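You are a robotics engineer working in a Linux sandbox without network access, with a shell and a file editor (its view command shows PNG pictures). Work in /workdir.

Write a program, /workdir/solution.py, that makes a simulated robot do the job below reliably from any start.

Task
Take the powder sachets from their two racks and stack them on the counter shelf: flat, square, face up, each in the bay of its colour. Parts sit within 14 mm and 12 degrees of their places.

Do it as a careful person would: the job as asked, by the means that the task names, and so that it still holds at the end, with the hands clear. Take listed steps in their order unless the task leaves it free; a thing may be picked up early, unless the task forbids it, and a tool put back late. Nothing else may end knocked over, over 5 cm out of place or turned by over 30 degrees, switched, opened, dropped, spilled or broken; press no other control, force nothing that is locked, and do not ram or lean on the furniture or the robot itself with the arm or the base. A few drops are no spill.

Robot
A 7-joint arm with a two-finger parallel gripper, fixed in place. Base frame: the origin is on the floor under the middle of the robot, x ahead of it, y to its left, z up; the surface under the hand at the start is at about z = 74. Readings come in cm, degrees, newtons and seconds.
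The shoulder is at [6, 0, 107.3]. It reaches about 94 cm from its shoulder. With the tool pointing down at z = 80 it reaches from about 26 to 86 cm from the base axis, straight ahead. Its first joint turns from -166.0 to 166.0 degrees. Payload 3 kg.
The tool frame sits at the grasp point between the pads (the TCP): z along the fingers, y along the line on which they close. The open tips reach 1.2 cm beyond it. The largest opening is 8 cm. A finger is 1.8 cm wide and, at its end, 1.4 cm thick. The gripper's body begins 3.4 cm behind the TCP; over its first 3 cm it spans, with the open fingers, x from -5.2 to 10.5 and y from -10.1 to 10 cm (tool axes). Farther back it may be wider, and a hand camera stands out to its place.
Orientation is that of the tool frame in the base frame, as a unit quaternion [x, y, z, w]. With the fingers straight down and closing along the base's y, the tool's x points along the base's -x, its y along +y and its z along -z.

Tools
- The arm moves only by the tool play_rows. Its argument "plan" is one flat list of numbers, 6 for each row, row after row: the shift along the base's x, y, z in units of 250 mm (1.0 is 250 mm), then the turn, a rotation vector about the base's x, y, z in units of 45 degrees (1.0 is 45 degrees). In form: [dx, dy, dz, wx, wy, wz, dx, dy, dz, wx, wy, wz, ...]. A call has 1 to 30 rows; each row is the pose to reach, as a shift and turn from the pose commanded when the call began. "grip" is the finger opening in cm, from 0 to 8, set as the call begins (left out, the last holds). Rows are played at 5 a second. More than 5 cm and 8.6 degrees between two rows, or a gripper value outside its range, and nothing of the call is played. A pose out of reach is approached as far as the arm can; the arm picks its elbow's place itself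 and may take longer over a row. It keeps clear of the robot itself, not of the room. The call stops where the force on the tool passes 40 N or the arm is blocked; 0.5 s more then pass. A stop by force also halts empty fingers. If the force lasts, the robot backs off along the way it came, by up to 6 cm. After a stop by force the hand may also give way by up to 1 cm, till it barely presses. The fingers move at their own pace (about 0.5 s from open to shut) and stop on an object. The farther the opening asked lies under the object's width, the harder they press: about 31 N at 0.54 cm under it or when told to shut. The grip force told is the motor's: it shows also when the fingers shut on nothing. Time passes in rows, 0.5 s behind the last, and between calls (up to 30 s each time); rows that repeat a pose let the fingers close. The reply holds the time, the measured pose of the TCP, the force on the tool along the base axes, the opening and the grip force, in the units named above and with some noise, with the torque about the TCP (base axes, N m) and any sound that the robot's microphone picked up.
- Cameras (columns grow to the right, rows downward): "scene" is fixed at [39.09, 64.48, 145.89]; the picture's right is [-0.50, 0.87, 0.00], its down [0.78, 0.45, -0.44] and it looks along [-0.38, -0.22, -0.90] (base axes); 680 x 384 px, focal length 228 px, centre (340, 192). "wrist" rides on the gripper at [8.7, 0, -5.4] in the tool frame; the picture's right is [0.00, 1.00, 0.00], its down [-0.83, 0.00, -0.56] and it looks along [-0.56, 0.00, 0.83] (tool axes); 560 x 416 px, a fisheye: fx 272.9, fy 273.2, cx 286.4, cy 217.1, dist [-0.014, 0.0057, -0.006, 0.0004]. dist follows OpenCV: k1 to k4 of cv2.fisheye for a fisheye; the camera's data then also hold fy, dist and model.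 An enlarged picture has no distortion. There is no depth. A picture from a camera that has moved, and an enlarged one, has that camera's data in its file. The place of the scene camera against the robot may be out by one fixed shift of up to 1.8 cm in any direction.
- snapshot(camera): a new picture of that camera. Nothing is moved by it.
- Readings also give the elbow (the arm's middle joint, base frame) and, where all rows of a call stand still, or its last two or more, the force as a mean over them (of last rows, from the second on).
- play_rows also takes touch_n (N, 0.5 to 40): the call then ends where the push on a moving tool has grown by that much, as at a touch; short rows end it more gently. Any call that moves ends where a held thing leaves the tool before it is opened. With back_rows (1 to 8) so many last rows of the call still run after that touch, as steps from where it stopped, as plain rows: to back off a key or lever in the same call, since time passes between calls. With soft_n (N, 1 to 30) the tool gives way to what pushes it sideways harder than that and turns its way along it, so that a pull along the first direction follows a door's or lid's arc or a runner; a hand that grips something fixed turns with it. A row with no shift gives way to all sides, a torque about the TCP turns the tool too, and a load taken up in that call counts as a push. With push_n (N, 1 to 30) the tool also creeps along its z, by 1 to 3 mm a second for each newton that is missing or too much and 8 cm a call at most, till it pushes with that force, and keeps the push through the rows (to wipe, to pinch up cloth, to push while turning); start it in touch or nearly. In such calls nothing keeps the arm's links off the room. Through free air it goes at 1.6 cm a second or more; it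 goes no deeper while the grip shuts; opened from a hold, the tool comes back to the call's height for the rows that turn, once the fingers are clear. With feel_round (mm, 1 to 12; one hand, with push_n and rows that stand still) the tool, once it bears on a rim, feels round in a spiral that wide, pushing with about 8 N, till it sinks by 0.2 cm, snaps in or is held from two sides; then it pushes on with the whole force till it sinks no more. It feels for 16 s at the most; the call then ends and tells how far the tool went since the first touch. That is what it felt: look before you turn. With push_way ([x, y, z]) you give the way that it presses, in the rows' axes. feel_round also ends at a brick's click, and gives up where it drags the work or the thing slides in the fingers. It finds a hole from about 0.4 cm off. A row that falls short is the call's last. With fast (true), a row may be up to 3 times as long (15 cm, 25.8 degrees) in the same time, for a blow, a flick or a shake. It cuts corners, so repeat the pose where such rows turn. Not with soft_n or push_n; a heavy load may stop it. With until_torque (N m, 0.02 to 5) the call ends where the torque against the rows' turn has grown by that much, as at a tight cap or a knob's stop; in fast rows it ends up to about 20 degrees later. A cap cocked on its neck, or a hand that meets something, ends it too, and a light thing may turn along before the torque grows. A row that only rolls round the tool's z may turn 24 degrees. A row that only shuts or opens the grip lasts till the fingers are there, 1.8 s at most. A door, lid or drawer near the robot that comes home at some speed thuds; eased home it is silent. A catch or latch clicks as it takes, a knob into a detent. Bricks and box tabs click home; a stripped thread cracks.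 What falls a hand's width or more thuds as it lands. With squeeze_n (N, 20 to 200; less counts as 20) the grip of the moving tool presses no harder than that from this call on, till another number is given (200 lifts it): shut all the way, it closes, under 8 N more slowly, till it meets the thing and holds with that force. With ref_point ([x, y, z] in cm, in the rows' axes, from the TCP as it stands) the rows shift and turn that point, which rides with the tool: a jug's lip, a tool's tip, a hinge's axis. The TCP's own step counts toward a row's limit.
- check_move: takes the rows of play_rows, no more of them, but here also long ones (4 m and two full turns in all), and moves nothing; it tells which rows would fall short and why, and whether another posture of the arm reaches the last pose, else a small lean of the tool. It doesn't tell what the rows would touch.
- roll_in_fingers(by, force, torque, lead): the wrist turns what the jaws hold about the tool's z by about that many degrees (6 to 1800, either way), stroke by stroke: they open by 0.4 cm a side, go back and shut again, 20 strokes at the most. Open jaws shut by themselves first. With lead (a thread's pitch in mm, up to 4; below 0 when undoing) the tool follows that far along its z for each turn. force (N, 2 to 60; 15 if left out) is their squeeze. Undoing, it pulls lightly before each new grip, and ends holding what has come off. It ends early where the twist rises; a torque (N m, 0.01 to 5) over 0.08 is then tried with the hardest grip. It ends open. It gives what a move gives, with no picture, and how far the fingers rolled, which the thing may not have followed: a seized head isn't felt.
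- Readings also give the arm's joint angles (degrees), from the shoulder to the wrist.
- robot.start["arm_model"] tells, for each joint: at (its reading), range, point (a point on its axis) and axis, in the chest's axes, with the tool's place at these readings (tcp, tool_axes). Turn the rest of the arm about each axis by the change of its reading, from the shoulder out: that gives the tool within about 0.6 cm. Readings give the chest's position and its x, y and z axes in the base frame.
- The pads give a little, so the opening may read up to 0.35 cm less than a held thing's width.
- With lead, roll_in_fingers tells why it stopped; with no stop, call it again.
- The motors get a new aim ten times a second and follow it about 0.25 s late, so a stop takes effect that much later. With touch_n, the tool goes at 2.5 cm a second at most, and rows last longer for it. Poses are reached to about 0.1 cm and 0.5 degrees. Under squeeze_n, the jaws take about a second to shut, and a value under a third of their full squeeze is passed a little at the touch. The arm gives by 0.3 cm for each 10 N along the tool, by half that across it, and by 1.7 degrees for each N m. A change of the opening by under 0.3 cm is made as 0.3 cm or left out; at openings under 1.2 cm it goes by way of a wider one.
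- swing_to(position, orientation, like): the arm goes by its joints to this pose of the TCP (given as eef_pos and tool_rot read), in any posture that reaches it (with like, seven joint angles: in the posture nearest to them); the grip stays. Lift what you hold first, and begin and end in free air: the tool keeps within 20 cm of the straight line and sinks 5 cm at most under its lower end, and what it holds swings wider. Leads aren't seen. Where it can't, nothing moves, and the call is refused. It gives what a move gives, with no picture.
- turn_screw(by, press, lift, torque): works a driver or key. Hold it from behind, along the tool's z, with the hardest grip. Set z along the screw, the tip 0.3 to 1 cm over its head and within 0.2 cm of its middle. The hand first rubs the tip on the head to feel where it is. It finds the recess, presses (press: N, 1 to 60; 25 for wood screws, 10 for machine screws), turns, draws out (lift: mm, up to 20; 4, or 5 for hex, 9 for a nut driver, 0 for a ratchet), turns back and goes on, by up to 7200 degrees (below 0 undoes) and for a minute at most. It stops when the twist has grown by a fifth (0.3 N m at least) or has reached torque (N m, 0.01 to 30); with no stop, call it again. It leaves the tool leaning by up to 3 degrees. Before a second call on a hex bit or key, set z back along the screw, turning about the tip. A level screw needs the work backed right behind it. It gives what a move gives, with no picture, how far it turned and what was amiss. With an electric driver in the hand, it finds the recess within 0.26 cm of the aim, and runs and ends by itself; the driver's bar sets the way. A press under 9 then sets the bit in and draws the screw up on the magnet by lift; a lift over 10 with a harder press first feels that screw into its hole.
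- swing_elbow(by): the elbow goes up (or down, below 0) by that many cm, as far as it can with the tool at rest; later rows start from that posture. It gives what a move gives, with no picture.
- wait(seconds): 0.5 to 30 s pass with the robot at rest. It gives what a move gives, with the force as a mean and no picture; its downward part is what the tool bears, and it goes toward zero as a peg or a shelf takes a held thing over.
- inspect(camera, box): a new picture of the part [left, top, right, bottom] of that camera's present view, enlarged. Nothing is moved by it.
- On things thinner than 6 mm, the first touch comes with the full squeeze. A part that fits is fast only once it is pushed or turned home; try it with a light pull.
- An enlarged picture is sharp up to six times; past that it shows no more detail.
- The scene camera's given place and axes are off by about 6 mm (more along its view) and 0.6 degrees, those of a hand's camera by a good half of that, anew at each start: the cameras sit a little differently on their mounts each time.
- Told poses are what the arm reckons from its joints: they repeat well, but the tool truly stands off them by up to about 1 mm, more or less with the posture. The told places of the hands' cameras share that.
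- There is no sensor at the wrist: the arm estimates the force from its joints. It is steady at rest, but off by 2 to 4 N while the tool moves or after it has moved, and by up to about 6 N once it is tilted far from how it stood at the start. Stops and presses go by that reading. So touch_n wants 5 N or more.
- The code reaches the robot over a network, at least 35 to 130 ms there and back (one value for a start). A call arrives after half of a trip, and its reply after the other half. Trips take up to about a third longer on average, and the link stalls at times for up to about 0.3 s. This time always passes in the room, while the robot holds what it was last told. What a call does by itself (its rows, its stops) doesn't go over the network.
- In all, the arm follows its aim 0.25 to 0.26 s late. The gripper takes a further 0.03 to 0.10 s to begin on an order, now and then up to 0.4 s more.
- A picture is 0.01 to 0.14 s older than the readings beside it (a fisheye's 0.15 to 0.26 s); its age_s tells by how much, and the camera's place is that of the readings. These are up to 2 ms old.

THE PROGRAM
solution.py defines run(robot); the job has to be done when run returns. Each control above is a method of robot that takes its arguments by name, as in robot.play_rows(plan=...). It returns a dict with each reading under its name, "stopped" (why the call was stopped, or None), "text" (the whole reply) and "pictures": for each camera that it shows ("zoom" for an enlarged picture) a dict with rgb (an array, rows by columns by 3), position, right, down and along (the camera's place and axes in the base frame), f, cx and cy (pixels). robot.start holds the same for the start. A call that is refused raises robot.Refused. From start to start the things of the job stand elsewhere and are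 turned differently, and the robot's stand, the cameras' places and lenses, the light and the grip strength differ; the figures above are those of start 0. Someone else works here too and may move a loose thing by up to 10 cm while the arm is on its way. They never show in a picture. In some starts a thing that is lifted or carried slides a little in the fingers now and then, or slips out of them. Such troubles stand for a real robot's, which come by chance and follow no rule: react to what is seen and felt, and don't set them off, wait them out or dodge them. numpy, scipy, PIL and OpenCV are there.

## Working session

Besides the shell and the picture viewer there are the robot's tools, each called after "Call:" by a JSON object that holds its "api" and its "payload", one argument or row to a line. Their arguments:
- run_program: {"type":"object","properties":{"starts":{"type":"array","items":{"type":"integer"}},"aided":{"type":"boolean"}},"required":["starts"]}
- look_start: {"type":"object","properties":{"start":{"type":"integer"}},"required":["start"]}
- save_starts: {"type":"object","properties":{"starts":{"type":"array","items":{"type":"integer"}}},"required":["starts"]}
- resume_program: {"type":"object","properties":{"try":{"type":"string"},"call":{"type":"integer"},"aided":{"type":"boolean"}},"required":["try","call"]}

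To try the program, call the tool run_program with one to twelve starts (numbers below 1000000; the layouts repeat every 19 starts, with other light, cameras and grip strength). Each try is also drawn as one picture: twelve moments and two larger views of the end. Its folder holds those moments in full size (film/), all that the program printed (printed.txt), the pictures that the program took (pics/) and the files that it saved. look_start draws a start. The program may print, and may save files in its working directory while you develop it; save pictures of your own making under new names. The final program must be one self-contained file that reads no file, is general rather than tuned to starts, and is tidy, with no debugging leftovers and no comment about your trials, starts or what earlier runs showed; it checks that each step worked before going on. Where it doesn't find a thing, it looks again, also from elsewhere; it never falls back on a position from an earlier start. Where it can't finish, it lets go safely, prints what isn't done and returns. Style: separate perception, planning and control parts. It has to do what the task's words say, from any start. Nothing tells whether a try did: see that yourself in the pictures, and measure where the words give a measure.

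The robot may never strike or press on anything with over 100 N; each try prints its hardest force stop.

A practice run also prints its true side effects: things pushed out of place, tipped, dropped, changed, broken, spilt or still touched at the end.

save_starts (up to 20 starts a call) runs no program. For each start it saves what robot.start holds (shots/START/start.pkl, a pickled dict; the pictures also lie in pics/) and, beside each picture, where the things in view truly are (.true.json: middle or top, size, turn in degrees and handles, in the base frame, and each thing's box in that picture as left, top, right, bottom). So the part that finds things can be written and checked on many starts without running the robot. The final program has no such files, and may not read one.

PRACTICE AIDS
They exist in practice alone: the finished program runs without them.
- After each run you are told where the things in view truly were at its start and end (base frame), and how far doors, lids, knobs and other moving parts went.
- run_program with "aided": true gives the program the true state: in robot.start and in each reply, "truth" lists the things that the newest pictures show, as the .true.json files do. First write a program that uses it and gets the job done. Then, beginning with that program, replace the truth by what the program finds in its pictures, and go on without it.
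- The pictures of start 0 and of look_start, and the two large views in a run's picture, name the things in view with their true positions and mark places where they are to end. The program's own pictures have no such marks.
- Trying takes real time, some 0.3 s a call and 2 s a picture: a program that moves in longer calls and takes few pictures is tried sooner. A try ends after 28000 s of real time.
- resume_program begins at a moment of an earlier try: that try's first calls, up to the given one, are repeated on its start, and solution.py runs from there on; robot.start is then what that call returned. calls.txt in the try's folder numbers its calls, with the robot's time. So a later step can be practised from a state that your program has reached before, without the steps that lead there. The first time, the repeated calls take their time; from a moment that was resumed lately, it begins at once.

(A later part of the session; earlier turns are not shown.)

```bash
cd /workdir && cat src/40_plan.py src/50_control.py
```

```text
# =============================================================================
# Planning
# =============================================================================

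REACH = 78.5                    # from the shoulder's axis, with the fingers down and the elbow still bent
HOVER, SWING, PARK = 96.0, 99.5, 108.0          # heights of the tool: on straight ways, on swings, at the end
CARRY = HOVER + PINCH - WIDTH                   # of a carried sachet's lower edge
SNUG_OPENING, PICK_OPENING, LAY_OPENING, WIDE_OPENING = 1.7, 2.3, 4.2, 8.0
LEAN = 16.0                     # of a sachet as it is stood in its bay, to keep the fingers off the right divider
LOWEST = 83.6                   # of the leaning tool, to keep the palm off the left divider
FOOT, HEEL = 1.15, 0.85         # from the divider to the middle of its lower edge: as stood, and once let go
AT_LIP = -BAY_DEEP - WALL - WIDTH / 2 - 0.6     # in the shelf's frame: of a sachet that lies crosswise before it
APPROACHES = ((0, 4.0), (0, 2.6), (15, 5.0), (30, 8.0), (42, 8.0), (54, 8.0))   # to a stray: out of its plane, and opening


def heading(degrees):
    return turn(UP, degrees)[:, 0]


def downward(point, yaw, tilt=0.0):
    """The tool at a point with its fingers down; its camera is on the side opposite to `yaw`."""
    return Frame(np.array(point, float), turn(UP, yaw) @ turn((0, 1, 0), tilt) @ np.diag([-1.0, 1.0, -1.0]))


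def at_height(tool, height):
    return tool.shifted(UP * (height - tool.origin[2]))


def upright(tool):
    """The tool turned the shortest way till its fingers point down."""
    axis = np.cross(tool.axes[:, 2], -UP)
    return Frame(tool.origin, turn(axis / (np.linalg.norm(axis) + 1e-9), angle_of(-tool.axes[2, 2])) @ tool.axes)


class Kinematics:
    """The arm's model, to choose postures with the elbow up."""

    def __init__(self, start):
        model = start["arm_model"]
        self.rest = np.array(model["at"], float)
        self.low, self.high = np.array(model["range"], float).T + [[6.0], [-6.0]]
        self.points = np.array(model["point"], float) + start["chest position"]
        self.axes = np.array(model["axis"], float)
        self.axes /= np.linalg.norm(self.axes, axis=1, keepdims=True)
        self.tool = Frame(np.array(model["tcp"], float) + start["chest position"], np.array(model["tool_axes"]).T)
        self.shoulder = self.points[1] * (1, 1, 0)

    def forward(self, joints):
        """The tool's frame and the Jacobian (lengths in units of 30 cm) at these joint angles."""
        turns = Rotation.from_rotvec(self.axes * np.radians(joints - self.rest)[:, None]).as_matrix()
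        link, points, axes = Frame(np.zeros(3), np.eye(3)), [], []
        for point, axis, rotation in zip(self.points, self.axes, turns):
            points.append(link.to_base(point))
            axes.append(link.axes @ axis)
            link = Frame(link.to_base(point - rotation @ point), link.axes @ rotation)
        tool = Frame(link.to_base(self.tool.origin), link.axes @ self.tool.axes)
        return tool, np.vstack([np.cross(axes, tool.origin - points).T / 30, np.transpose(axes)])

    def posture(self, goal):
        """Joint angles that put the tool at the goal, or None."""
        away = goal.origin - self.shoulder
        bearing = np.degrees(np.arctan2(away[1], away[0]))
        yaw = np.degrees(np.arctan2(-goal.axes[0, 1], goal.axes[1, 1]))
        middle = (self.low[6] + self.high[6]) / 2
        natural = np.array([bearing, 20, 0, 110, 0, 50, middle + wrap(bearing - yaw - middle)])
        joints = np.clip(natural, self.low, self.high)
        for step in range(50):
            tool, jacobian = self.forward(joints)
            error = np.append((goal.origin - tool.origin) / 30, Rotation.from_matrix(goal.axes @ tool.axes.T).as_rotvec())
            free = np.ones(7, bool)
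            for _ in range(2):
                part = jacobian * free
                inverse = part.T @ np.linalg.inv(part @ part.T + 1e-3 * np.eye(6))
                change = np.degrees(inverse @ error)
                if step < 20:
                    change += 0.3 * (np.eye(7) - inverse @ part) @ ((natural - joints) * free)
                free &= ~((joints <= self.low) & (change < 0) | (joints >= self.high) & (change > 0))
            joints = np.clip(joints + change * min(1, 20 / (np.abs(change).max() + 1e-9)), self.low, self.high)
        return joints if np.linalg.norm(error) < 0.005 else None

    def within_reach(self, tool):
        """The tool's frame, drawn in toward the shoulder as far as needed."""
        away = (tool.origin - self.shoulder) * (1, 1, 0)
        return tool.shifted(away * min(0, REACH / np.linalg.norm(away) - 1))

    def overreach(self, rack, slot):
        """How far the rack has to slide along its row toward the robot for the slot to be in reach."""
        along, across, _ = Frame.on_table(rack.pose).to_local(self.shoulder)
        return rack.slot_x(slot) - along - np.sqrt(max(REACH ** 2 - across ** 2, 0))


def shelf_views(shelf):
    """Places from which to see the shelf: from its front first, then from its other sides."""
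    frame, yaw = Frame.on_table(shelf.pose), shelf.pose[2]
    return [downward(frame.to_base((-3, 0, 104)), yaw, 8), downward(frame.to_base((0, 4, 102)), yaw - 90),
            downward(frame.to_base((0, -4, 102)), yaw + 90), downward(frame.to_base((0, 0, 97)), yaw + 180)]


def rack_views(shelf, side):
    """Places from which to see what stands beside the shelf."""
    frame, yaw = Frame.on_table(shelf.pose), shelf.pose[2]
    return [downward(frame.to_base((x, side * y, z)), yaw + 90 * side)
            for x, y, z in ((0, 28, 101), (-6, 24, 104), (4, 32, 104))]


def over_slot(rack, slot, height):
    """The tool over a slot, ready to pinch, with its camera on the side of the shelf."""
    return downward(Frame.on_table(rack.pose).to_base((rack.slot_x(slot), 0, height)), rack.pose[2] + 90 * rack.side)


def over_bay(shelf, bay, height, yaw=0.0):
    return downward(Frame.on_table(shelf.pose).to_base((0, shelf.bay_y(bay), height)), shelf.pose[2] + yaw)


def views_round(shelf, spot):
    """Places from which to see a spot on or near the shelf from all sides."""
    return [at_height(downward(spot - 4 * heading(yaw), yaw), 103) for yaw in shelf.pose[2] + np.array([-90, 0, 90, 180])]


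class Laying:
    """Places of the tool that stand a sachet by a wall of its bay and let it sink over, face up.

    Held by a long edge it stands by the right divider, else by the back wall; `bay` has its y the way it sinks.
    """

    def __init__(self, shelf, bay, hold):
        yaw, self.wall, self.foot = (0, BAY_WIDE, FOOT) if hold.span == WIDTH else (90, BAY_DEEP, 2 * FOOT)
        above = over_bay(shelf, bay, 0, yaw + (180 if hold.face > 0 else 0))
        self.hold, self.upright, self.level = hold, above.axes, shelf.level(bay)
        self.bay = Frame(above.to_base((-hold.offset, 0, 0)), turn(UP, shelf.pose[2] + yaw))

    def standing(self, lift=0.0):
        """The tool with the leaning sachet's lower edge `lift` above the stack; the higher, the wider of the wall."""
        sin, cos, reach = np.sin(np.radians(LEAN)), np.cos(np.radians(LEAN)), self.hold.span - self.hold.depth
        y = self.foot - self.wall + reach * sin + np.clip(0.2 * (lift - 0.5), 0, 0.6)
        z = max(self.level + THICK / 2 * sin + reach * cos + lift, LOWEST)
        return Frame(self.bay.to_base((0, y, z)), turn(self.bay.axes[:, 0], -LEAN) @ self.upright)

    def entry(self):
        return at_height(self.standing(WIDTH), CARRY + self.hold.span - self.hold.depth)

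    def propping(self, slope, opening):
        """The upright tool as one finger bears the sachet's top edge, as low as the palm may go."""
        span = self.hold.span - THICK
        pad = HEEL - self.wall + span * np.cos(np.radians(slope)) + THICK / 2
        tip = max(self.level + span * np.sin(np.radians(slope)), BACK_TOP + 0.4 - PALM - TIP)
        return Frame(self.bay.to_base((0, pad - opening / 2, tip + TIP)), self.upright)

    def released(self):
        """The tool once its finger has left the sachet."""
        return self.propping(30, LAY_OPENING).shifted(0.5 * (self.bay.axes[:, 1] + UP))


def needs_nudge(pose):
    """Whether a sachet at this pose in its bay is askew, or too far toward the front, where no wall holds it."""
    return pose[0] < -0.75 or abs(pose[2]) > 7


def plan_nudge(shelf, bay, pose):
    """The tool before the front edge of a bay's top sachet, and where it has pushed that edge home."""
    tip = max(shelf.level(bay) - LAYER + 0.3, LIP_TOP + 0.3)
    home = Frame.on_table(shelf.pose).to_base((-LENGTH / 2 - FINGER_HALF, shelf.bay_y(bay), tip + TIP))
    return [downward(home - way * heading(shelf.pose[2]), shelf.pose[2]) for way in (2.5 - min(pose[0], 0), 0.0)]


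def in_shelf(shelf, stray):
    """A stray's place in the shelf's frame, its turn from lying square (-90 to 90) and its slope."""
    along = Frame.on_table(shelf.pose).axes.T @ stray.axes[:, 0]
    return (Frame.on_table(shelf.pose).to_local(stray.origin), wrap(2 * np.degrees(np.arctan2(along[1], along[0]))) / 2,
            angle_of(abs(stray.axes[2, 2])))


def on_its_stack(shelf, bay, stray):
    """Whether a stray lies face up on the bay's stack, a nudge at most from its place."""
    (x, y, z), yaw, slope = in_shelf(shelf, stray)
    placed = abs(x) < 2.8 and abs(y - shelf.bay_y(bay)) < 2.5 and abs(z - shelf.level(bay)) < 2.3
    return placed and abs(yaw) < 14 and slope < 12 and stray.axes[2, 2] > 0


def finger_points(opening):
    """Points all over the fingers, in the tool frame."""
    points = grid(FINGER_HALF * np.arange(-1, 1.1, 0.5), BOTH, np.arange(0, 1.1, 0.25), np.arange(-PALM, TIP + 0.1, 0.46))
    x, side, share, z = points.reshape(-1, 4).T
    return np.c_[x, side * (opening / 2 + share * (FINGER_THICK + 1.1 * (z < -0.6))), z]


def body_points():
    """Points all over the palm, the camera and the wrist, in the tool frame."""
    parts = [grid(np.linspace(-3.2, 3.2, 15), np.linspace(-10.1, 10.1, 43), (-PALM, -5, -7, -10)),
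             grid(np.linspace(-5.2, 11.3, 35), np.linspace(-1.8, 1.8, 9), (-5.7, -8, -10.7)),
             grid(np.linspace(-6, 6, 9), np.linspace(-6, 6, 9), (-12, -18, -24, -30))]
    return np.vstack([part.reshape(-1, 3) for part in parts])


def way_in(place):
    """How the fingers come to a place among the things: from above, and the last part along themselves."""
    before = place.shifted(-5 * place.axes[:, 2])
    return [at_height(before, SWING), before, place]


def effort(places, points, relief, kinematics):
    """How far the elbow folds on the way in to the places and through them; infinite if the hand has no room or the arm no posture."""
    above, before, first = way_in(places[0])
    places = [above, above.toward(before, 0.6), before, before.toward(first, 0.5), before.toward(first, 0.75), *places]
    if any(relief.clearance(place.to_base(points)).min() < 0.2 for place in reversed(places)):
        return np.inf
    postures = np.array(list(takewhile(lambda posture: posture is not None, map(kinematics.posture, places))))
    return postures[:, 3].max() if len(postures) == len(places) and np.abs(np.diff(postures, axis=0)).max() < 150 else np.inf


@dataclass
class Pinch:
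    """A way to take up a stray: the tool passes an edge between its fingers and raises it till it lies in line."""
    hold: Hold
    opening: float
    path: list
    cost: float


def pinches(stray):
    """Ways to take a stray by one of its edges, whether there is room for them or not."""
    normal = stray.axes[:, 2] * np.sign(stray.axes[2, 2])
    for (axis, span, edge), sign in product(((0, LENGTH, WIDTH), (1, WIDTH, LENGTH)), BOTH):
        out = sign * stray.axes[:, axis]
        along = np.cross(out, normal)
        for (rise, opening), depth, side in product(APPROACHES, (PINCH, 1.0, 0.2), BOTH):
            inward, upper = -turn(along, rise) @ out, turn(along, rise) @ normal
            if inward[2] > -0.6 or upper[2] < -0.1:
                continue
            axes = np.c_[np.cross(side * upper, inward), side * upper, inward]
            for offset in np.linspace(-1, 1, 9) * (edge / 2 - 1.5):
                hinge = stray.origin - offset * axes[:, 0] - span / 2 * out
                path = [Frame(hinge + span * turn(along, angle) @ out + depth * inward
                              + min(opening / 2 - 1.2, span * np.radians(rise - angle)) * upper, axes)
                        for angle in np.linspace(0, rise, 5)]
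                cost = rise / 15 + abs(offset) / 2 + 1.5 * (PINCH - depth) + 4 * (1 + inward[2]) + 4 / opening
                yield Pinch(Hold(np.sign(stray.axes[:, 2] @ normal) * side, span, depth, offset), opening,
                            path, cost)


def plan_pinch(stray, relief, kinematics):
    """The surest way to take up a stray by an edge that stands free, or None."""
    body = body_points()
    for pinch in sorted(pinches(stray), key=lambda pinch: pinch.cost):
        if effort(pinch.path[::4], np.vstack([finger_points(pinch.opening), body]), relief, kinematics) < np.inf:
            return pinch
    return None


class Scoop:
    """A way to take up a stray that lies flat: one pad of the open, leaning tool pushes it against a wall and raises it.

    In a bay that is the back wall, on the counter the shelf's lip.  The edge holds on the pad by friction
    alone, so the way keeps cutting into the wall, and the light shelf gives by about a centimetre.
    """

    def __init__(self, shelf, stray, side, lean):
        (x, y, _), yaw, _ = in_shelf(shelf, stray)
        self.shelf, self.side, self.lean = shelf, side, lean
        if x > -BAY_DEEP:
            bay = shelf.bay_at(y)
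            self.wall, self.level, self.y, self.span, edge = BAY_DEEP, shelf.level(bay), shelf.bay_y(bay), LENGTH, WIDTH
            self.first, self.sink = 15.0, -0.8
            low, high = self.level + 0.05, max(self.level + 0.25, LIP_TOP + 0.55)
        else:
            self.wall, self.level, self.y, self.span, edge = -BAY_DEEP - WALL, TABLE, y, WIDTH, LENGTH
            self.first, self.sink, yaw = 11.0, 0.15, wrap(2 * (yaw - 90)) / 2
            low, high = TABLE + 0.3, TABLE + 0.5
        middles = [(np.array([x, y, 0]) - 1.5 * heading(yaw), yaw)]
        middles += [(np.array([self.touching(edge, angle), self.y, 0]), angle) for angle in np.linspace(yaw, 0, 5)]
        self.pushing = [self.pad(middle - self.span / 2 * heading(angle) + high * UP, self.first, angle) for middle, angle in middles]
        self.pushing.append(self.pad((self.wall - self.span, self.y, low), self.first))
        self.raising = [self.bearing(slope, self.level + THICK / 2 - low) for slope in np.r_[0:16:2.5, 20:66 - lean:5]]
        self.raising.append(self.in_line())
        face = np.sign(stray.axes[2, 2] * self.raising[-1].axes[:, 1] @ heading(shelf.pose[2]))
        self.hold = Hold(face, self.span, PINCH - 0.3)

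    def touching(self, edge, yaw):
        """The x of the sachet's middle as it meets the wall at that angle."""
        return self.wall - self.span / 2 * np.cos(np.radians(yaw)) - edge / 2 * abs(np.sin(np.radians(yaw)))

    def leaning(self, lean, yaw=0.0):
        """The axes of the tool as it leans away from the wall, and its directions toward the wall and to the wrist."""
        leaning = turn(UP, self.shelf.pose[2] + yaw) @ turn((0, 1, 0), -lean)
        return leaning @ downward(UP, 90 * self.side).axes, leaning[:, 0], leaning[:, 2]

    def pad(self, point, lean, yaw=0.0, depth=0.0):
        """The tool with the near finger's pad at a point in the shelf's frame, `depth` from its tip."""
        axes, ahead, back = self.leaning(lean, yaw)
        return Frame(Frame.on_table(self.shelf.pose).to_base(point) + WIDE_OPENING / 2 * ahead + (TIP - depth) * back, axes)

    def bearing(self, slope, depth):
        """The tool as it bears the near edge; once the sachet is steep, that edge slides up the pad."""
        sin, cos = np.sin(np.radians(slope)), np.cos(np.radians(slope))
        x = self.wall + np.interp(slope, (0, 10, 45), (0.2, 0.75, 1.7)) - self.span * cos
        z = self.level + self.span * sin + max(THICK / 2 - BEVEL * sin, self.sink)
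        return self.pad((x, self.y, z), np.interp(slope, (7, 20), (self.first, self.lean)),
                        depth=np.interp(slope + self.lean, (58, 75), (depth, 2.5)))

    def in_line(self):
        axes, _, back = self.leaning(self.lean)
        foot = Frame.on_table(self.shelf.pose).to_base((self.wall + 1.0, self.y, self.level + self.sink))
        return Frame(foot + (self.span - PINCH) * back, axes)


def plan_scoop(shelf, stray, relief, kinematics):
    """The way to take up a stray that lies flat, lengthwise on a stack or crosswise at the lip, or None."""
    (x, y, z), yaw, slope = in_shelf(shelf, stray)
    bay = shelf.bay_at(y)
    on_stack = x > -BAY_DEEP and abs(yaw) < 35 and shelf.counts[bay] and z < shelf.level(bay) + 2.5
    at_lip = abs(x - AT_LIP) < 2 and abs(yaw) > 78 and z < TABLE + 1.5
    if slope > 15 or abs(y) > 1.4 * BAY_PITCH or not (on_stack or at_lip):
        return None
    for lean, side in product((20.0, 15.0), BOTH):
        scoop = Scoop(shelf, stray, side, lean)
        if effort([scoop.pushing[0], *scoop.raising[::4], scoop.raising[-1]], body_points(), relief, kinematics) < np.inf:
            return scoop
    return None


def plan_drag(shelf, stray, relief, kinematics):
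    """Places of the tool, pressing on a stray on the counter, that drag it to where it can be scooped up; or None."""
    (x, y, z), yaw, slope = in_shelf(shelf, stray)
    if x > -BAY_DEEP or slope > 25 or z > TABLE + 4:
        return None
    frame, crosswise, clear = Frame.on_table(shelf.pose), 90 * np.sign(yaw), AT_LIP - 4.0
    for goal in (0, 7, -7, 14, -14):
        there = Frame(frame.to_base((AT_LIP, goal, TABLE + THICK / 2)), turn(UP, shelf.pose[2] + 90))
        if plan_scoop(shelf, there, relief, kinematics):
            poses = ((x, y, yaw), (min(x, clear), y, yaw), (clear, goal, yaw), (clear, goal, crosswise), (AT_LIP, goal, crosswise))
            paths = [[downward(frame.to_base((*at, z + THICK / 2 + TIP)), shelf.pose[2] + angle + grasp, tilt) for *at, angle in poses]
                     for grasp, tilt in product((0, 90, 180, 270), 15 * BOTH)]
            efforts = [effort(path, body_points(), relief, kinematics) for path in paths]
            if min(efforts) < np.inf:
                return paths[np.argmin(efforts)]
    return None


def astride_wall(pose, bay):
    """The tool ready to pinch the top of the back wall of a shelf that stands at this pose."""
    return downward(Frame.on_table(pose).to_base((BAY_DEEP + WALL / 2, Shelf.bay_y(bay), BACK_TOP + 0.5)), pose[2] + 90)


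# =============================================================================
# Control
# =============================================================================

class Setback(Exception):
    """A step did not work."""


class Lost(Exception):
    """A sachet is nowhere to be seen."""


class Arm:
    """Moves of the tool to frames in the base, and pictures of its camera."""

    def __init__(self, robot):
        self.robot, self.state = robot, robot.start
        self.kinematics = Kinematics(robot.start)
        self.mount = np.zeros(6)
        self.settled = False    # whether a picture, which is a little old, would show the tool where it is

    @property
    def tool(self):
        return Frame(np.array(self.state["eef_pos"], float), Rotation.from_quat(self.state["tool_rot"]).as_matrix())

    @property
    def gap(self):
        return self.state["finger_gap"]

    def holds(self):
        return 0.15 < self.gap < 1.25 * THICK and self.state["grip_force"] > 8

    def swing(self, goal):
        """Rise into free air and go to the goal; False if there is no way or the move was stopped."""
        posture = self.kinematics.posture(goal)
        if posture is None or not self.rise(HOVER - 1):
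            return False
        try:
            self.state = self.robot.swing_to(position=goal.origin.tolist(), like=posture.tolist(),
                                             orientation=Rotation.from_matrix(goal.axes).as_quat().tolist())
        except self.robot.Refused:
            return False
        self.settled = False
        return not self.state["stopped"]

    def move(self, *goals, step=3.0, spin=None, rest=0, **options):
        """Go straight through the goals at `step` cm and `spin` degrees a row, then rest; False if it fell short."""
        path, spin = [self.tool], spin or min(8.0, 4 * step)
        for goal in goals:
            last = path[-1]
            count = int(max(np.linalg.norm(goal.origin - last.origin) / step, np.linalg.norm(last.turn_to(goal)) / spin)) + 1
            path += [last.toward(goal, (k + 1) / count) for k in range(count)]
        path += [path[-1]] * rest
        for first in range(0, len(path) - 1, 30):
            begin = path[first]
            rows = [np.append((frame.origin - begin.origin) / 25, begin.turn_to(frame) / 45)
                    for frame in path[first + 1:first + 31]]
            try:
                self.state = self.robot.play_rows(plan=np.concatenate(rows).tolist(), **options)
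            except self.robot.Refused:
                return False
            self.settled = rest > 0 and not self.state["stopped"]
            if self.state["stopped"]:
                return False
        return np.linalg.norm(self.tool.origin - path[-1].origin) < 0.5

    def carry(self, goal):
        """Go straight to the goal, turning the way that the wrist's range allows."""
        posture = self.kinematics.posture(goal)
        if posture is None:
            return False
        midway = self.kinematics.forward((posture + self.state["joint angles"]) / 2)[0]
        halfway = self.tool.toward(goal, 0.5)
        if halfway.axes[:, 0] @ midway.axes[:, 0] < 0:
            halfway = Frame(halfway.origin, turn(UP, 180) @ halfway.axes)
        return self.move(halfway, goal, step=5.0, spin=16.0, rest=1, fast=True)

    def rise(self, height, step=3.0):
        return self.tool.origin[2] > height - 0.3 or self.move(at_height(self.tool, height), step=step)

    def grip(self, opening):
        self.move(rest=4, grip=opening)

    def look(self):
        if not self.settled:
            self.move(rest=1)
        picture = self.robot.snapshot(camera="wrist")["pictures"]["wrist"]
        return View(picture, self.tool, hand_solids(self.gap), self.mount)

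    def views_from(self, places):
        """A view from each of the places that the arm gets to, or from as near as it reaches."""
        for place in places:
            if self.swing(self.kinematics.within_reach(place)):
                yield self.look()
```

```bash
cd /workdir && cat src/60_job.py
```

```text
# =============================================================================
# The job
# =============================================================================

ATTEMPTS = 6        # at each step
ROUNDS = 2          # through all the sachets


class Survey:
    """Takes the camera round, and keeps the poses and contents of the shelf and the racks."""

    def __init__(self, arm):
        self.arm, self.shelf, self.racks = arm, None, []

    def others(self, thing):
        return [other for other in (self.shelf, *self.racks) if other is not thing]

    def find_shelf(self):
        """Find the shelf, read its labels and calibrate the camera on it."""
        shoulder = self.arm.kinematics.shoulder
        for height in (108, 115):
            for bearing in (25, 0, 50, -25, -50):
                for view in self.arm.views_from([downward(shoulder + 38 * heading(bearing) + height * UP, bearing)]):
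                    ahead = Shelf(np.append((shoulder + 55 * heading(bearing))[:2], bearing))
                    support, pose = search(view, ahead, (), 35.0, 60.0)
                    if support > 0.25 and self.examine(Shelf(pose)):
                        return
        raise Setback("the shelf was not found")

    def examine(self, shelf):
        views = list(self.arm.views_from(shelf_views(shelf)))
        if len(views) < 3:
            return False
        shelf.pose = search(views[0], shelf, (), 12.0, 20.0)[1]
        mount, support = calibrate(views, shelf)
        shelf.colours = read_bays(views[0], shelf)
        if support < SURE or not shelf.colours:
            return False
        self.shelf, self.arm.mount = shelf, mount
        return True

    def find_rack(self, side):
        """Find the rack on one side of the shelf, and read it."""
        beside = np.append(Frame.on_table(self.shelf.pose).to_base((2, side * 33, 0))[:2], self.shelf.pose[2])
        rack = Rack(beside, side)
        for radius in (14.0, 24.0):
            for view in self.arm.views_from(rack_views(self.shelf, side)):
                support, pose = search(view, rack, self.others(rack), radius, 35.0)
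                if support > SURE:
                    rack.pose = pose
                    self.racks.append(rack)
                    return self.read_rack(rack, [read_slots(view, rack)])
        raise Setback(f"{rack} was not found")

    def row_views(self, rack, slots):
        """Views of the rack from over these slots, or from over the last place of its row that is in reach."""
        for slot in slots:
            slot -= max(self.arm.kinematics.overreach(rack, slot), 0) / PITCH
            for view in self.arm.views_from([over_slot(rack, slot, HOVER)]):
                if self.update(view, rack):
                    yield view

    def read_rack(self, rack, readings):
        """Add readings from along the rack's row until each unread slot's colour and facing are plain."""
        for view in self.row_views(rack, (0.5, 5.5, 2.5, 7, 4, 1.5)):
            readings.append(read_slots(view, rack))
            if len(readings) > 2:
                rack.slots = [new if old is UNREAD else old for old, new in zip(rack.slots, judge_slots(readings))]
            if UNREAD not in rack.slots:
                return

    def recount(self, rack):
        """Look into the slots again, for sachets that are gone from theirs or have dropped into another."""
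        for view in self.row_views(rack, (7, 4, 1)):
            under = Frame.on_table(rack.pose).to_local(view.tool.origin)[0]
            for slot, sachet in enumerate(rack.slots):
                if abs(rack.slot_x(slot) - under) < 1.15 * PITCH:
                    rack.slots[slot] = (sachet or UNREAD) if slot_filled(view, rack, slot) else None
        if UNREAD in rack.slots:
            self.read_rack(rack, [])

    def update(self, view, thing):
        pose = track(view, thing, self.others(thing))
        if pose is not None:
            thing.pose = pose
        return pose is not None

    def confirm(self, thing):
        """A view that shows the thing still standing where it stood: from here, or else from elsewhere."""
        before = thing.pose
        lookouts = shelf_views(thing)[:3] if thing is self.shelf else rack_views(self.shelf, thing.side)
        view = next((view for view in chain([self.arm.look()], self.arm.views_from(lookouts)) if self.update(view, thing)), None)
        if view is None or apart(before, thing.pose):
            raise Setback(f"{thing} was not {'where expected' if view else 'to be seen'}")
        return view

    def approach(self, thing, place):
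        if not self.arm.swing(place):
            raise Setback(f"the hand did not get to {thing}")
        view = self.confirm(thing)
        if np.linalg.norm(view.tool.origin - place.origin) > 1.0:
            raise Setback(f"{thing} was not plain to see from close by")
        return view

    def things(self):
        return [self.shelf, *self.racks, *Beyond.all_round(self.shelf, self.racks)]

    def find_stray(self, colour, spot):
        """The frame of a sachet of that colour that lies about near the spot, or None."""
        for _ in range(2):
            views = list(self.arm.views_from(views_round(self.shelf, spot)))
            if len(views) < 2:
                return None
            any(self.update(view, self.shelf) for view in views)
            maps = [HueMap(view, self.things(), colour) for view in views]
            score, stray = fit_stray(maps, Relief.from_above(spot, self.things()))
            if score < 0.035:
                return None
            if np.hypot(*(stray.origin - spot)[:2]) < 12:
                break
            spot = stray.origin
        return stray

    def stack_grown(self, bay):
        places = [over_bay(self.shelf, bay, SWING + 2, yaw) for yaw in (0, 180)]
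        views = [view for view in self.arm.views_from(places) if self.update(view, self.shelf)]
        return len(views) == 2 and stack_grown(views, self.shelf, bay)


class Job:
    """Moves the sachets one by one, colour by colour, and notes what it could not do."""

    def __init__(self, robot):
        self.arm = Arm(robot)
        self.survey = Survey(self.arm)
        self.setbacks = {}      # the last one of each task that is still open
        self.closed = set()     # bays on which nothing more may be laid

    @property
    def shelf(self):
        return self.survey.shelf

    def attempt(self, step, recover, *arguments):
        """Repeat a step until it works, recovering after each setback."""
        for left in reversed(range(ATTEMPTS)):
            try:
                return step(*arguments)
            except Setback:
                recover()
                if not left:
                    raise

    def let_go(self):
        """Open the fingers, if they are shut, and take them straight up."""
        if self.arm.gap < PICK_OPENING - 0.3:
            self.arm.grip(PICK_OPENING)
        self.arm.rise(HOVER, step=1.5)

    def lift_clear(self):
        """Take the held sachet back up to where it can be carried."""
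        self.arm.rise(HOVER, step=1.5)

    # ---- at the racks

    def pinch(self, rack, slot):
        """Shut the fingers on the top edge of the sachet in a slot."""
        arm = self.arm
        view = self.survey.approach(rack, over_slot(rack, slot, HOVER))
        if not slot_filled(view, rack, slot):
            raise Setback("its slot is empty")
        arm.move(over_slot(rack, slot, SACHET_TOP + 6), grip=PICK_OPENING)
        if not arm.move(over_slot(rack, slot, SACHET_TOP - 0.8), step=0.5, touch_n=8):
            raise Setback("the fingers met something on their way down")
        # Their thick roots pass between the neighbours only once the fingers are nearly shut.
        arm.move(arm.tool, arm.tool, over_slot(rack, slot, SACHET_TOP - PINCH), step=0.25, touch_n=8, grip=SNUG_OPENING)
        arm.grip(0)
        if not arm.holds() or not pinched_right(arm.look(), rack.slots[slot].colour):
            raise Setback("the fingers missed it")

    def slide(self, rack, distance):
        """Draw the rack in along its row by the pinched sachet, or push it back."""
        before, row = self.arm.tool, heading(rack.pose[2])
        slid = self.arm.move(before.shifted(-distance * row), step=0.5, touch_n=15)
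        drawn = (before.origin - self.arm.tool.origin) @ row
        rack.pose, rack.drawn = rack.pose - drawn * row, rack.drawn + drawn
        if not slid:
            raise Setback(f"{rack} did not slide")

    def take(self, rack, slot):
        """Lift a sachet out; gives the hold on it, or None if it slipped and did not fall back into its slot.

        A rack is drawn in while some of its sachets are out of reach, and pushed back once none are.
        """
        arm, filled = self.arm, rack.known()
        if arm.kinematics.overreach(rack, slot) > 0.5:
            self.pinch(rack, filled[0])
            self.slide(rack, arm.kinematics.overreach(rack, filled[-1]))
            self.let_go()
        self.pinch(rack, slot)
        room = -arm.kinematics.overreach(rack, filled[-1])
        if rack.drawn > 0.5 and (room > rack.drawn or len(filled) == 1):
            self.slide(rack, -min(rack.drawn, room))
        if arm.rise(HOVER, step=1.5) and arm.holds():
            return Hold(np.sign(rack.slots[slot].facing * heading(rack.pose[2]) @ arm.tool.axes[:, 1]))
        self.let_go()
        if slot_filled(self.survey.approach(rack, over_slot(rack, slot, HOVER)), rack, slot):
            raise Setback("it slipped back into its slot")
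        return None

    def return_rack(self, rack):
        """Push back a rack that is still drawn in."""
        known = rack.known()
        if not known:
            raise Setback("it holds no sachet to push it by")
        self.pinch(rack, known[0])
        self.slide(rack, -min(rack.drawn, -self.arm.kinematics.overreach(rack, known[0])))
        self.let_go()

    def put_back(self, rack, slot):
        """Lower the held sachet into its slot."""
        self.survey.approach(rack, over_slot(rack, slot, SWING))
        self.arm.move(over_slot(rack, slot, SACHET_TOP + WIDTH), over_slot(rack, slot, SACHET_TOP - PINCH),
                      step=0.5, touch_n=8)
        if self.arm.tool.origin[2] > SACHET_TOP + 1.5:
            raise Setback("it did not go back into its slot")

    # ---- at the shelf

    def stand(self, bay, hold):
        """Set the held sachet on its lower edge on the stack; gives the plan to go on with, or None if it fell."""
        arm, shelf = self.arm, self.shelf
        entry = Laying(shelf, bay, hold).entry()
        if arm.carry(entry):
            self.survey.confirm(shelf)
        if not arm.holds():
            return None
        laying = Laying(shelf, bay, hold)
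        if np.linalg.norm(arm.tool.origin - entry.origin) > 1.0 and not arm.carry(laying.entry()) and arm.holds():
            raise Setback("the hand did not get to the shelf")
        if arm.move(laying.standing(3.5), step=2.0):
            arm.move(laying.standing(0.5), step=0.25, touch_n=6)
        elif arm.holds():
            raise Setback("it met something on its way down")
        return laying if arm.holds() else None

    def tip_over(self, laying):
        """Let the standing sachet sink over, with a finger under it as far as the hand can follow."""
        arm = self.arm
        arm.grip(PICK_OPENING)
        arm.move(laying.propping(57, PICK_OPENING), step=0.6)
        arm.move(*(laying.propping(slope, LAY_OPENING) for slope in (48, 40, 30)), laying.released(),
                 step=0.5, grip=LAY_OPENING)

    def see_top(self, bay):
        """The pose in its bay of the top sachet; looks from here first, then from elsewhere."""
        places = [over_bay(self.shelf, bay, SWING + 2, yaw) for yaw in (0, 180)] + shelf_views(self.shelf)[1:3]
        for view in chain([self.arm.look()], self.arm.views_from(places)):
            pose = read_top(view, self.shelf, bay) if self.survey.update(view, self.shelf) else None
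            if pose is not None:
                return pose
        return None

    def square_up(self, bay):
        """See that the top sachet lies in its place, and push it home from the front while it doesn't."""
        arm = self.arm
        for left in reversed(range(3)):
            arm.rise(SWING)
            pose = self.see_top(bay)
            if pose is None:
                self.closed.add(bay)
                raise Setback("the top sachet does not lie flat and face up")
            if not needs_nudge(pose):
                return
            before, home = plan_nudge(self.shelf, bay, pose)
            if left and arm.swing(at_height(before, HOVER)) and arm.move(before, step=0.5, touch_n=8):
                arm.move(home, step=0.3, touch_n=10)
                arm.move(before, step=1.0)
        raise Setback("the top sachet lies askew or too far forward")

    def in_order(self, bay):
        if not self.arm.swing(over_bay(self.shelf, bay, SWING + 2)):
            return False
        return self.see_top(bay) is not None if self.shelf.counts[bay] else floor_bare(self.arm.look(), self.shelf, bay)

    # ---- after a fall

    def reach_down(self, place, opening):
        """Bring the fingers to a place among the things; False if they touched something on the last part."""
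        above, before, _ = way_in(place)
        if not self.arm.swing(above) or not self.arm.move(before, step=0.5, touch_n=10, grip=opening):
            raise Setback("the hand did not get to it")
        return self.arm.move(place, step=0.3, touch_n=6)

    def lift_stray(self, hold):
        """Shut the fingers on a stray's edge, lift it over the things and turn the hand upright."""
        arm = self.arm
        arm.grip(0)
        high = CARRY + hold.span + abs(hold.offset) / 2
        if not arm.holds() or not arm.move(at_height(arm.tool, high), step=0.5, touch_n=12):
            raise Setback("it did not come up")
        arm.move(upright(arm.tool), spin=6.0)
        return hold

    def pinch_up(self, pinch):
        arm, (first, *raising) = self.arm, pinch.path
        if not self.reach_down(first, pinch.opening) or not arm.move(*raising, step=0.5, touch_n=12):
            arm.move(arm.tool.shifted(-4 * arm.tool.axes[:, 2]), step=1.0)
            raise Setback("the fingers met something on their way to it")
        return self.lift_stray(pinch.hold)

    def scoop_up(self, scoop):
        arm, (first, *pushing) = self.arm, scoop.pushing
        if not self.reach_down(first, WIDE_OPENING) or not arm.move(*pushing, step=0.4, spin=2.0, touch_n=12):
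            raise Setback("the fingers met something on their way to it")
        arm.move(*scoop.raising, step=0.8)
        return self.lift_stray(scoop.hold)

    def drag(self, path):
        """Press the fingertips on a stray and slide it over the counter."""
        arm, (first, *way) = self.arm, path
        self.reach_down(first.shifted(-UP), LAY_OPENING)
        arm.move(*(at_height(place, arm.tool.origin[2]) for place in way), step=0.5, spin=4.0, push_n=7)

    def draw_back(self, home, slack):
        """Draw the shelf back by its rear wall, if scoops have shoved it farther than the slack from its home."""
        arm, shelf = self.arm, self.shelf
        for bay in (0, BAYS - 1):
            goal = astride_wall(home, bay)
            if np.linalg.norm(goal.origin - astride_wall(shelf.pose, bay).origin) > slack:
                self.survey.approach(shelf, over_bay(shelf, bay, SWING, 90))
                if self.reach_down(astride_wall(shelf.pose, bay), PICK_OPENING):
                    arm.grip(0)
                    arm.move(goal, step=0.3, touch_n=20)
                self.let_go()
                self.survey.update(arm.look(), shelf)

    def retrieve(self, bay, spots, home):
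        """Take up again a fallen sachet, looking round each of the spots; None if it lies on its stack already."""
        shelf, survey = self.shelf, self.survey
        self.draw_back(home, 2.5)
        stray = next(filter(None, (survey.find_stray(shelf.colours[bay], spot) for spot in spots)), None)
        if (stray is None or on_its_stack(shelf, bay, stray)) and survey.stack_grown(bay):
            return None
        if stray is None:
            raise Lost("it fell and was not found again")
        spots[0] = stray.origin
        relief = Relief.from_above(stray.origin, survey.things())
        if pinch := plan_pinch(stray, relief, self.arm.kinematics):
            return self.pinch_up(pinch)
        if scoop := plan_scoop(shelf, stray, relief, self.arm.kinematics):
            return self.scoop_up(scoop)
        if path := plan_drag(shelf, stray, relief, self.arm.kinematics):
            self.drag(path)
            raise Setback("it fell and could not be brought to the shelf's lip")
        raise Lost("it fell and lies where the fingers can't get at it")

    # ---- the whole

    def lay(self, bay, hold):
        """Lay the held sachet on its stack; False if it fell."""
        laying = self.attempt(self.stand, self.lift_clear, bay, hold)
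        if laying:
            self.tip_over(laying)
        return laying is not None

    def transfer(self, rack, slot, bay):
        hold = self.attempt(self.take, self.let_go, rack, slot)
        rack.slots[slot] = None
        if not (hold and self.lay(bay, hold)):
            self.make_good(bay)
        self.shelf.counts[bay] += 1
        self.square_up(bay)

    def make_good(self, bay):
        """Bring a fallen sachet onto its stack."""
        home = self.shelf.pose
        try:
            for _ in range(ATTEMPTS):
                self.let_go()
                spots = [self.arm.tool.origin, *Frame.on_table(home).to_base([(-14, 12, 0), (-14, -12, 0)])]
                hold = self.attempt(self.retrieve, self.let_go, bay, spots, home)
                if hold is None or self.lay(bay, hold) and self.survey.stack_grown(bay):
                    return self.draw_back(home, 1.5)
            raise Setback("it fell again and again")
        except (Setback, Lost) as failure:
            self.let_go()
            self.closed.update(other for other in range(BAYS) if not self.in_order(other))
            raise Setback(str(failure)) from None

    def perform(self, task, step, *arguments):
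        """Do a step; if it fails, let go, note that and leave the way free for the next."""
        self.setbacks.pop(task, None)
        try:
            step(*arguments)
        except Setback as setback:
            self.setbacks[task] = setback
            self.let_go()

    def fill(self, bay, most=None):
        """Bring the bay its sachets, or so many of them, from the nearer rack first."""
        colour = self.shelf.colours[bay]
        racks = sorted(self.survey.racks, key=lambda rack: -rack.side * self.shelf.bay_y(bay))
        places = [(rack, slot) for rack in racks for slot in reversed(rack.filled()) if rack.slots[slot].colour == colour]
        for rack, slot in places[:most]:
            if bay not in self.closed:
                self.perform(f"the {colour} sachet from slot {slot + 1} of {rack}", self.transfer, rack, slot, bay)

    def work(self):
        survey = self.survey
        survey.find_shelf()
        for side in (1, -1):
            self.perform(f"the sachets on the {SIDES[side]}", survey.find_rack, side)
        # A sachet that falls on another can be scooped up; on a bay's bare floor it lies sunk behind the lip.
        for bay in (0, BAYS - 1, *range(1, BAYS - 1)):
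            self.fill(bay, most=1)
        for _ in range(ROUNDS):
            if any(rack.filled() for rack in survey.racks):
                for bay in range(BAYS):
                    self.fill(bay)
                for rack in survey.racks:
                    survey.recount(rack)
        for rack in survey.racks:
            if rack.drawn > 1.5:
                self.perform(f"pushing back {rack}", self.attempt, self.return_rack, self.let_go, rack)
        for bay, colour in enumerate(self.shelf.colours):
            if self.shelf.counts[bay] and self.arm.swing(over_bay(self.shelf, bay, SWING)):
                self.perform(f"the {colour} stack", self.square_up, bay)

    def report(self):
        lines = [f"{task}: {setback}" for task, setback in self.setbacks.items()]
        lines += [f"{len(rack.filled())} sachets are left in {rack}" for rack in self.survey.racks if rack.filled()]
        return "\n".join(f"Not done: {line}" for line in lines) or f"Done: {sum(self.shelf.counts)} sachets are stacked."


def run(robot):
    job = Job(robot)
    job.perform("the job", job.work)
    job.arm.rise(PARK)
    print(job.report())
```

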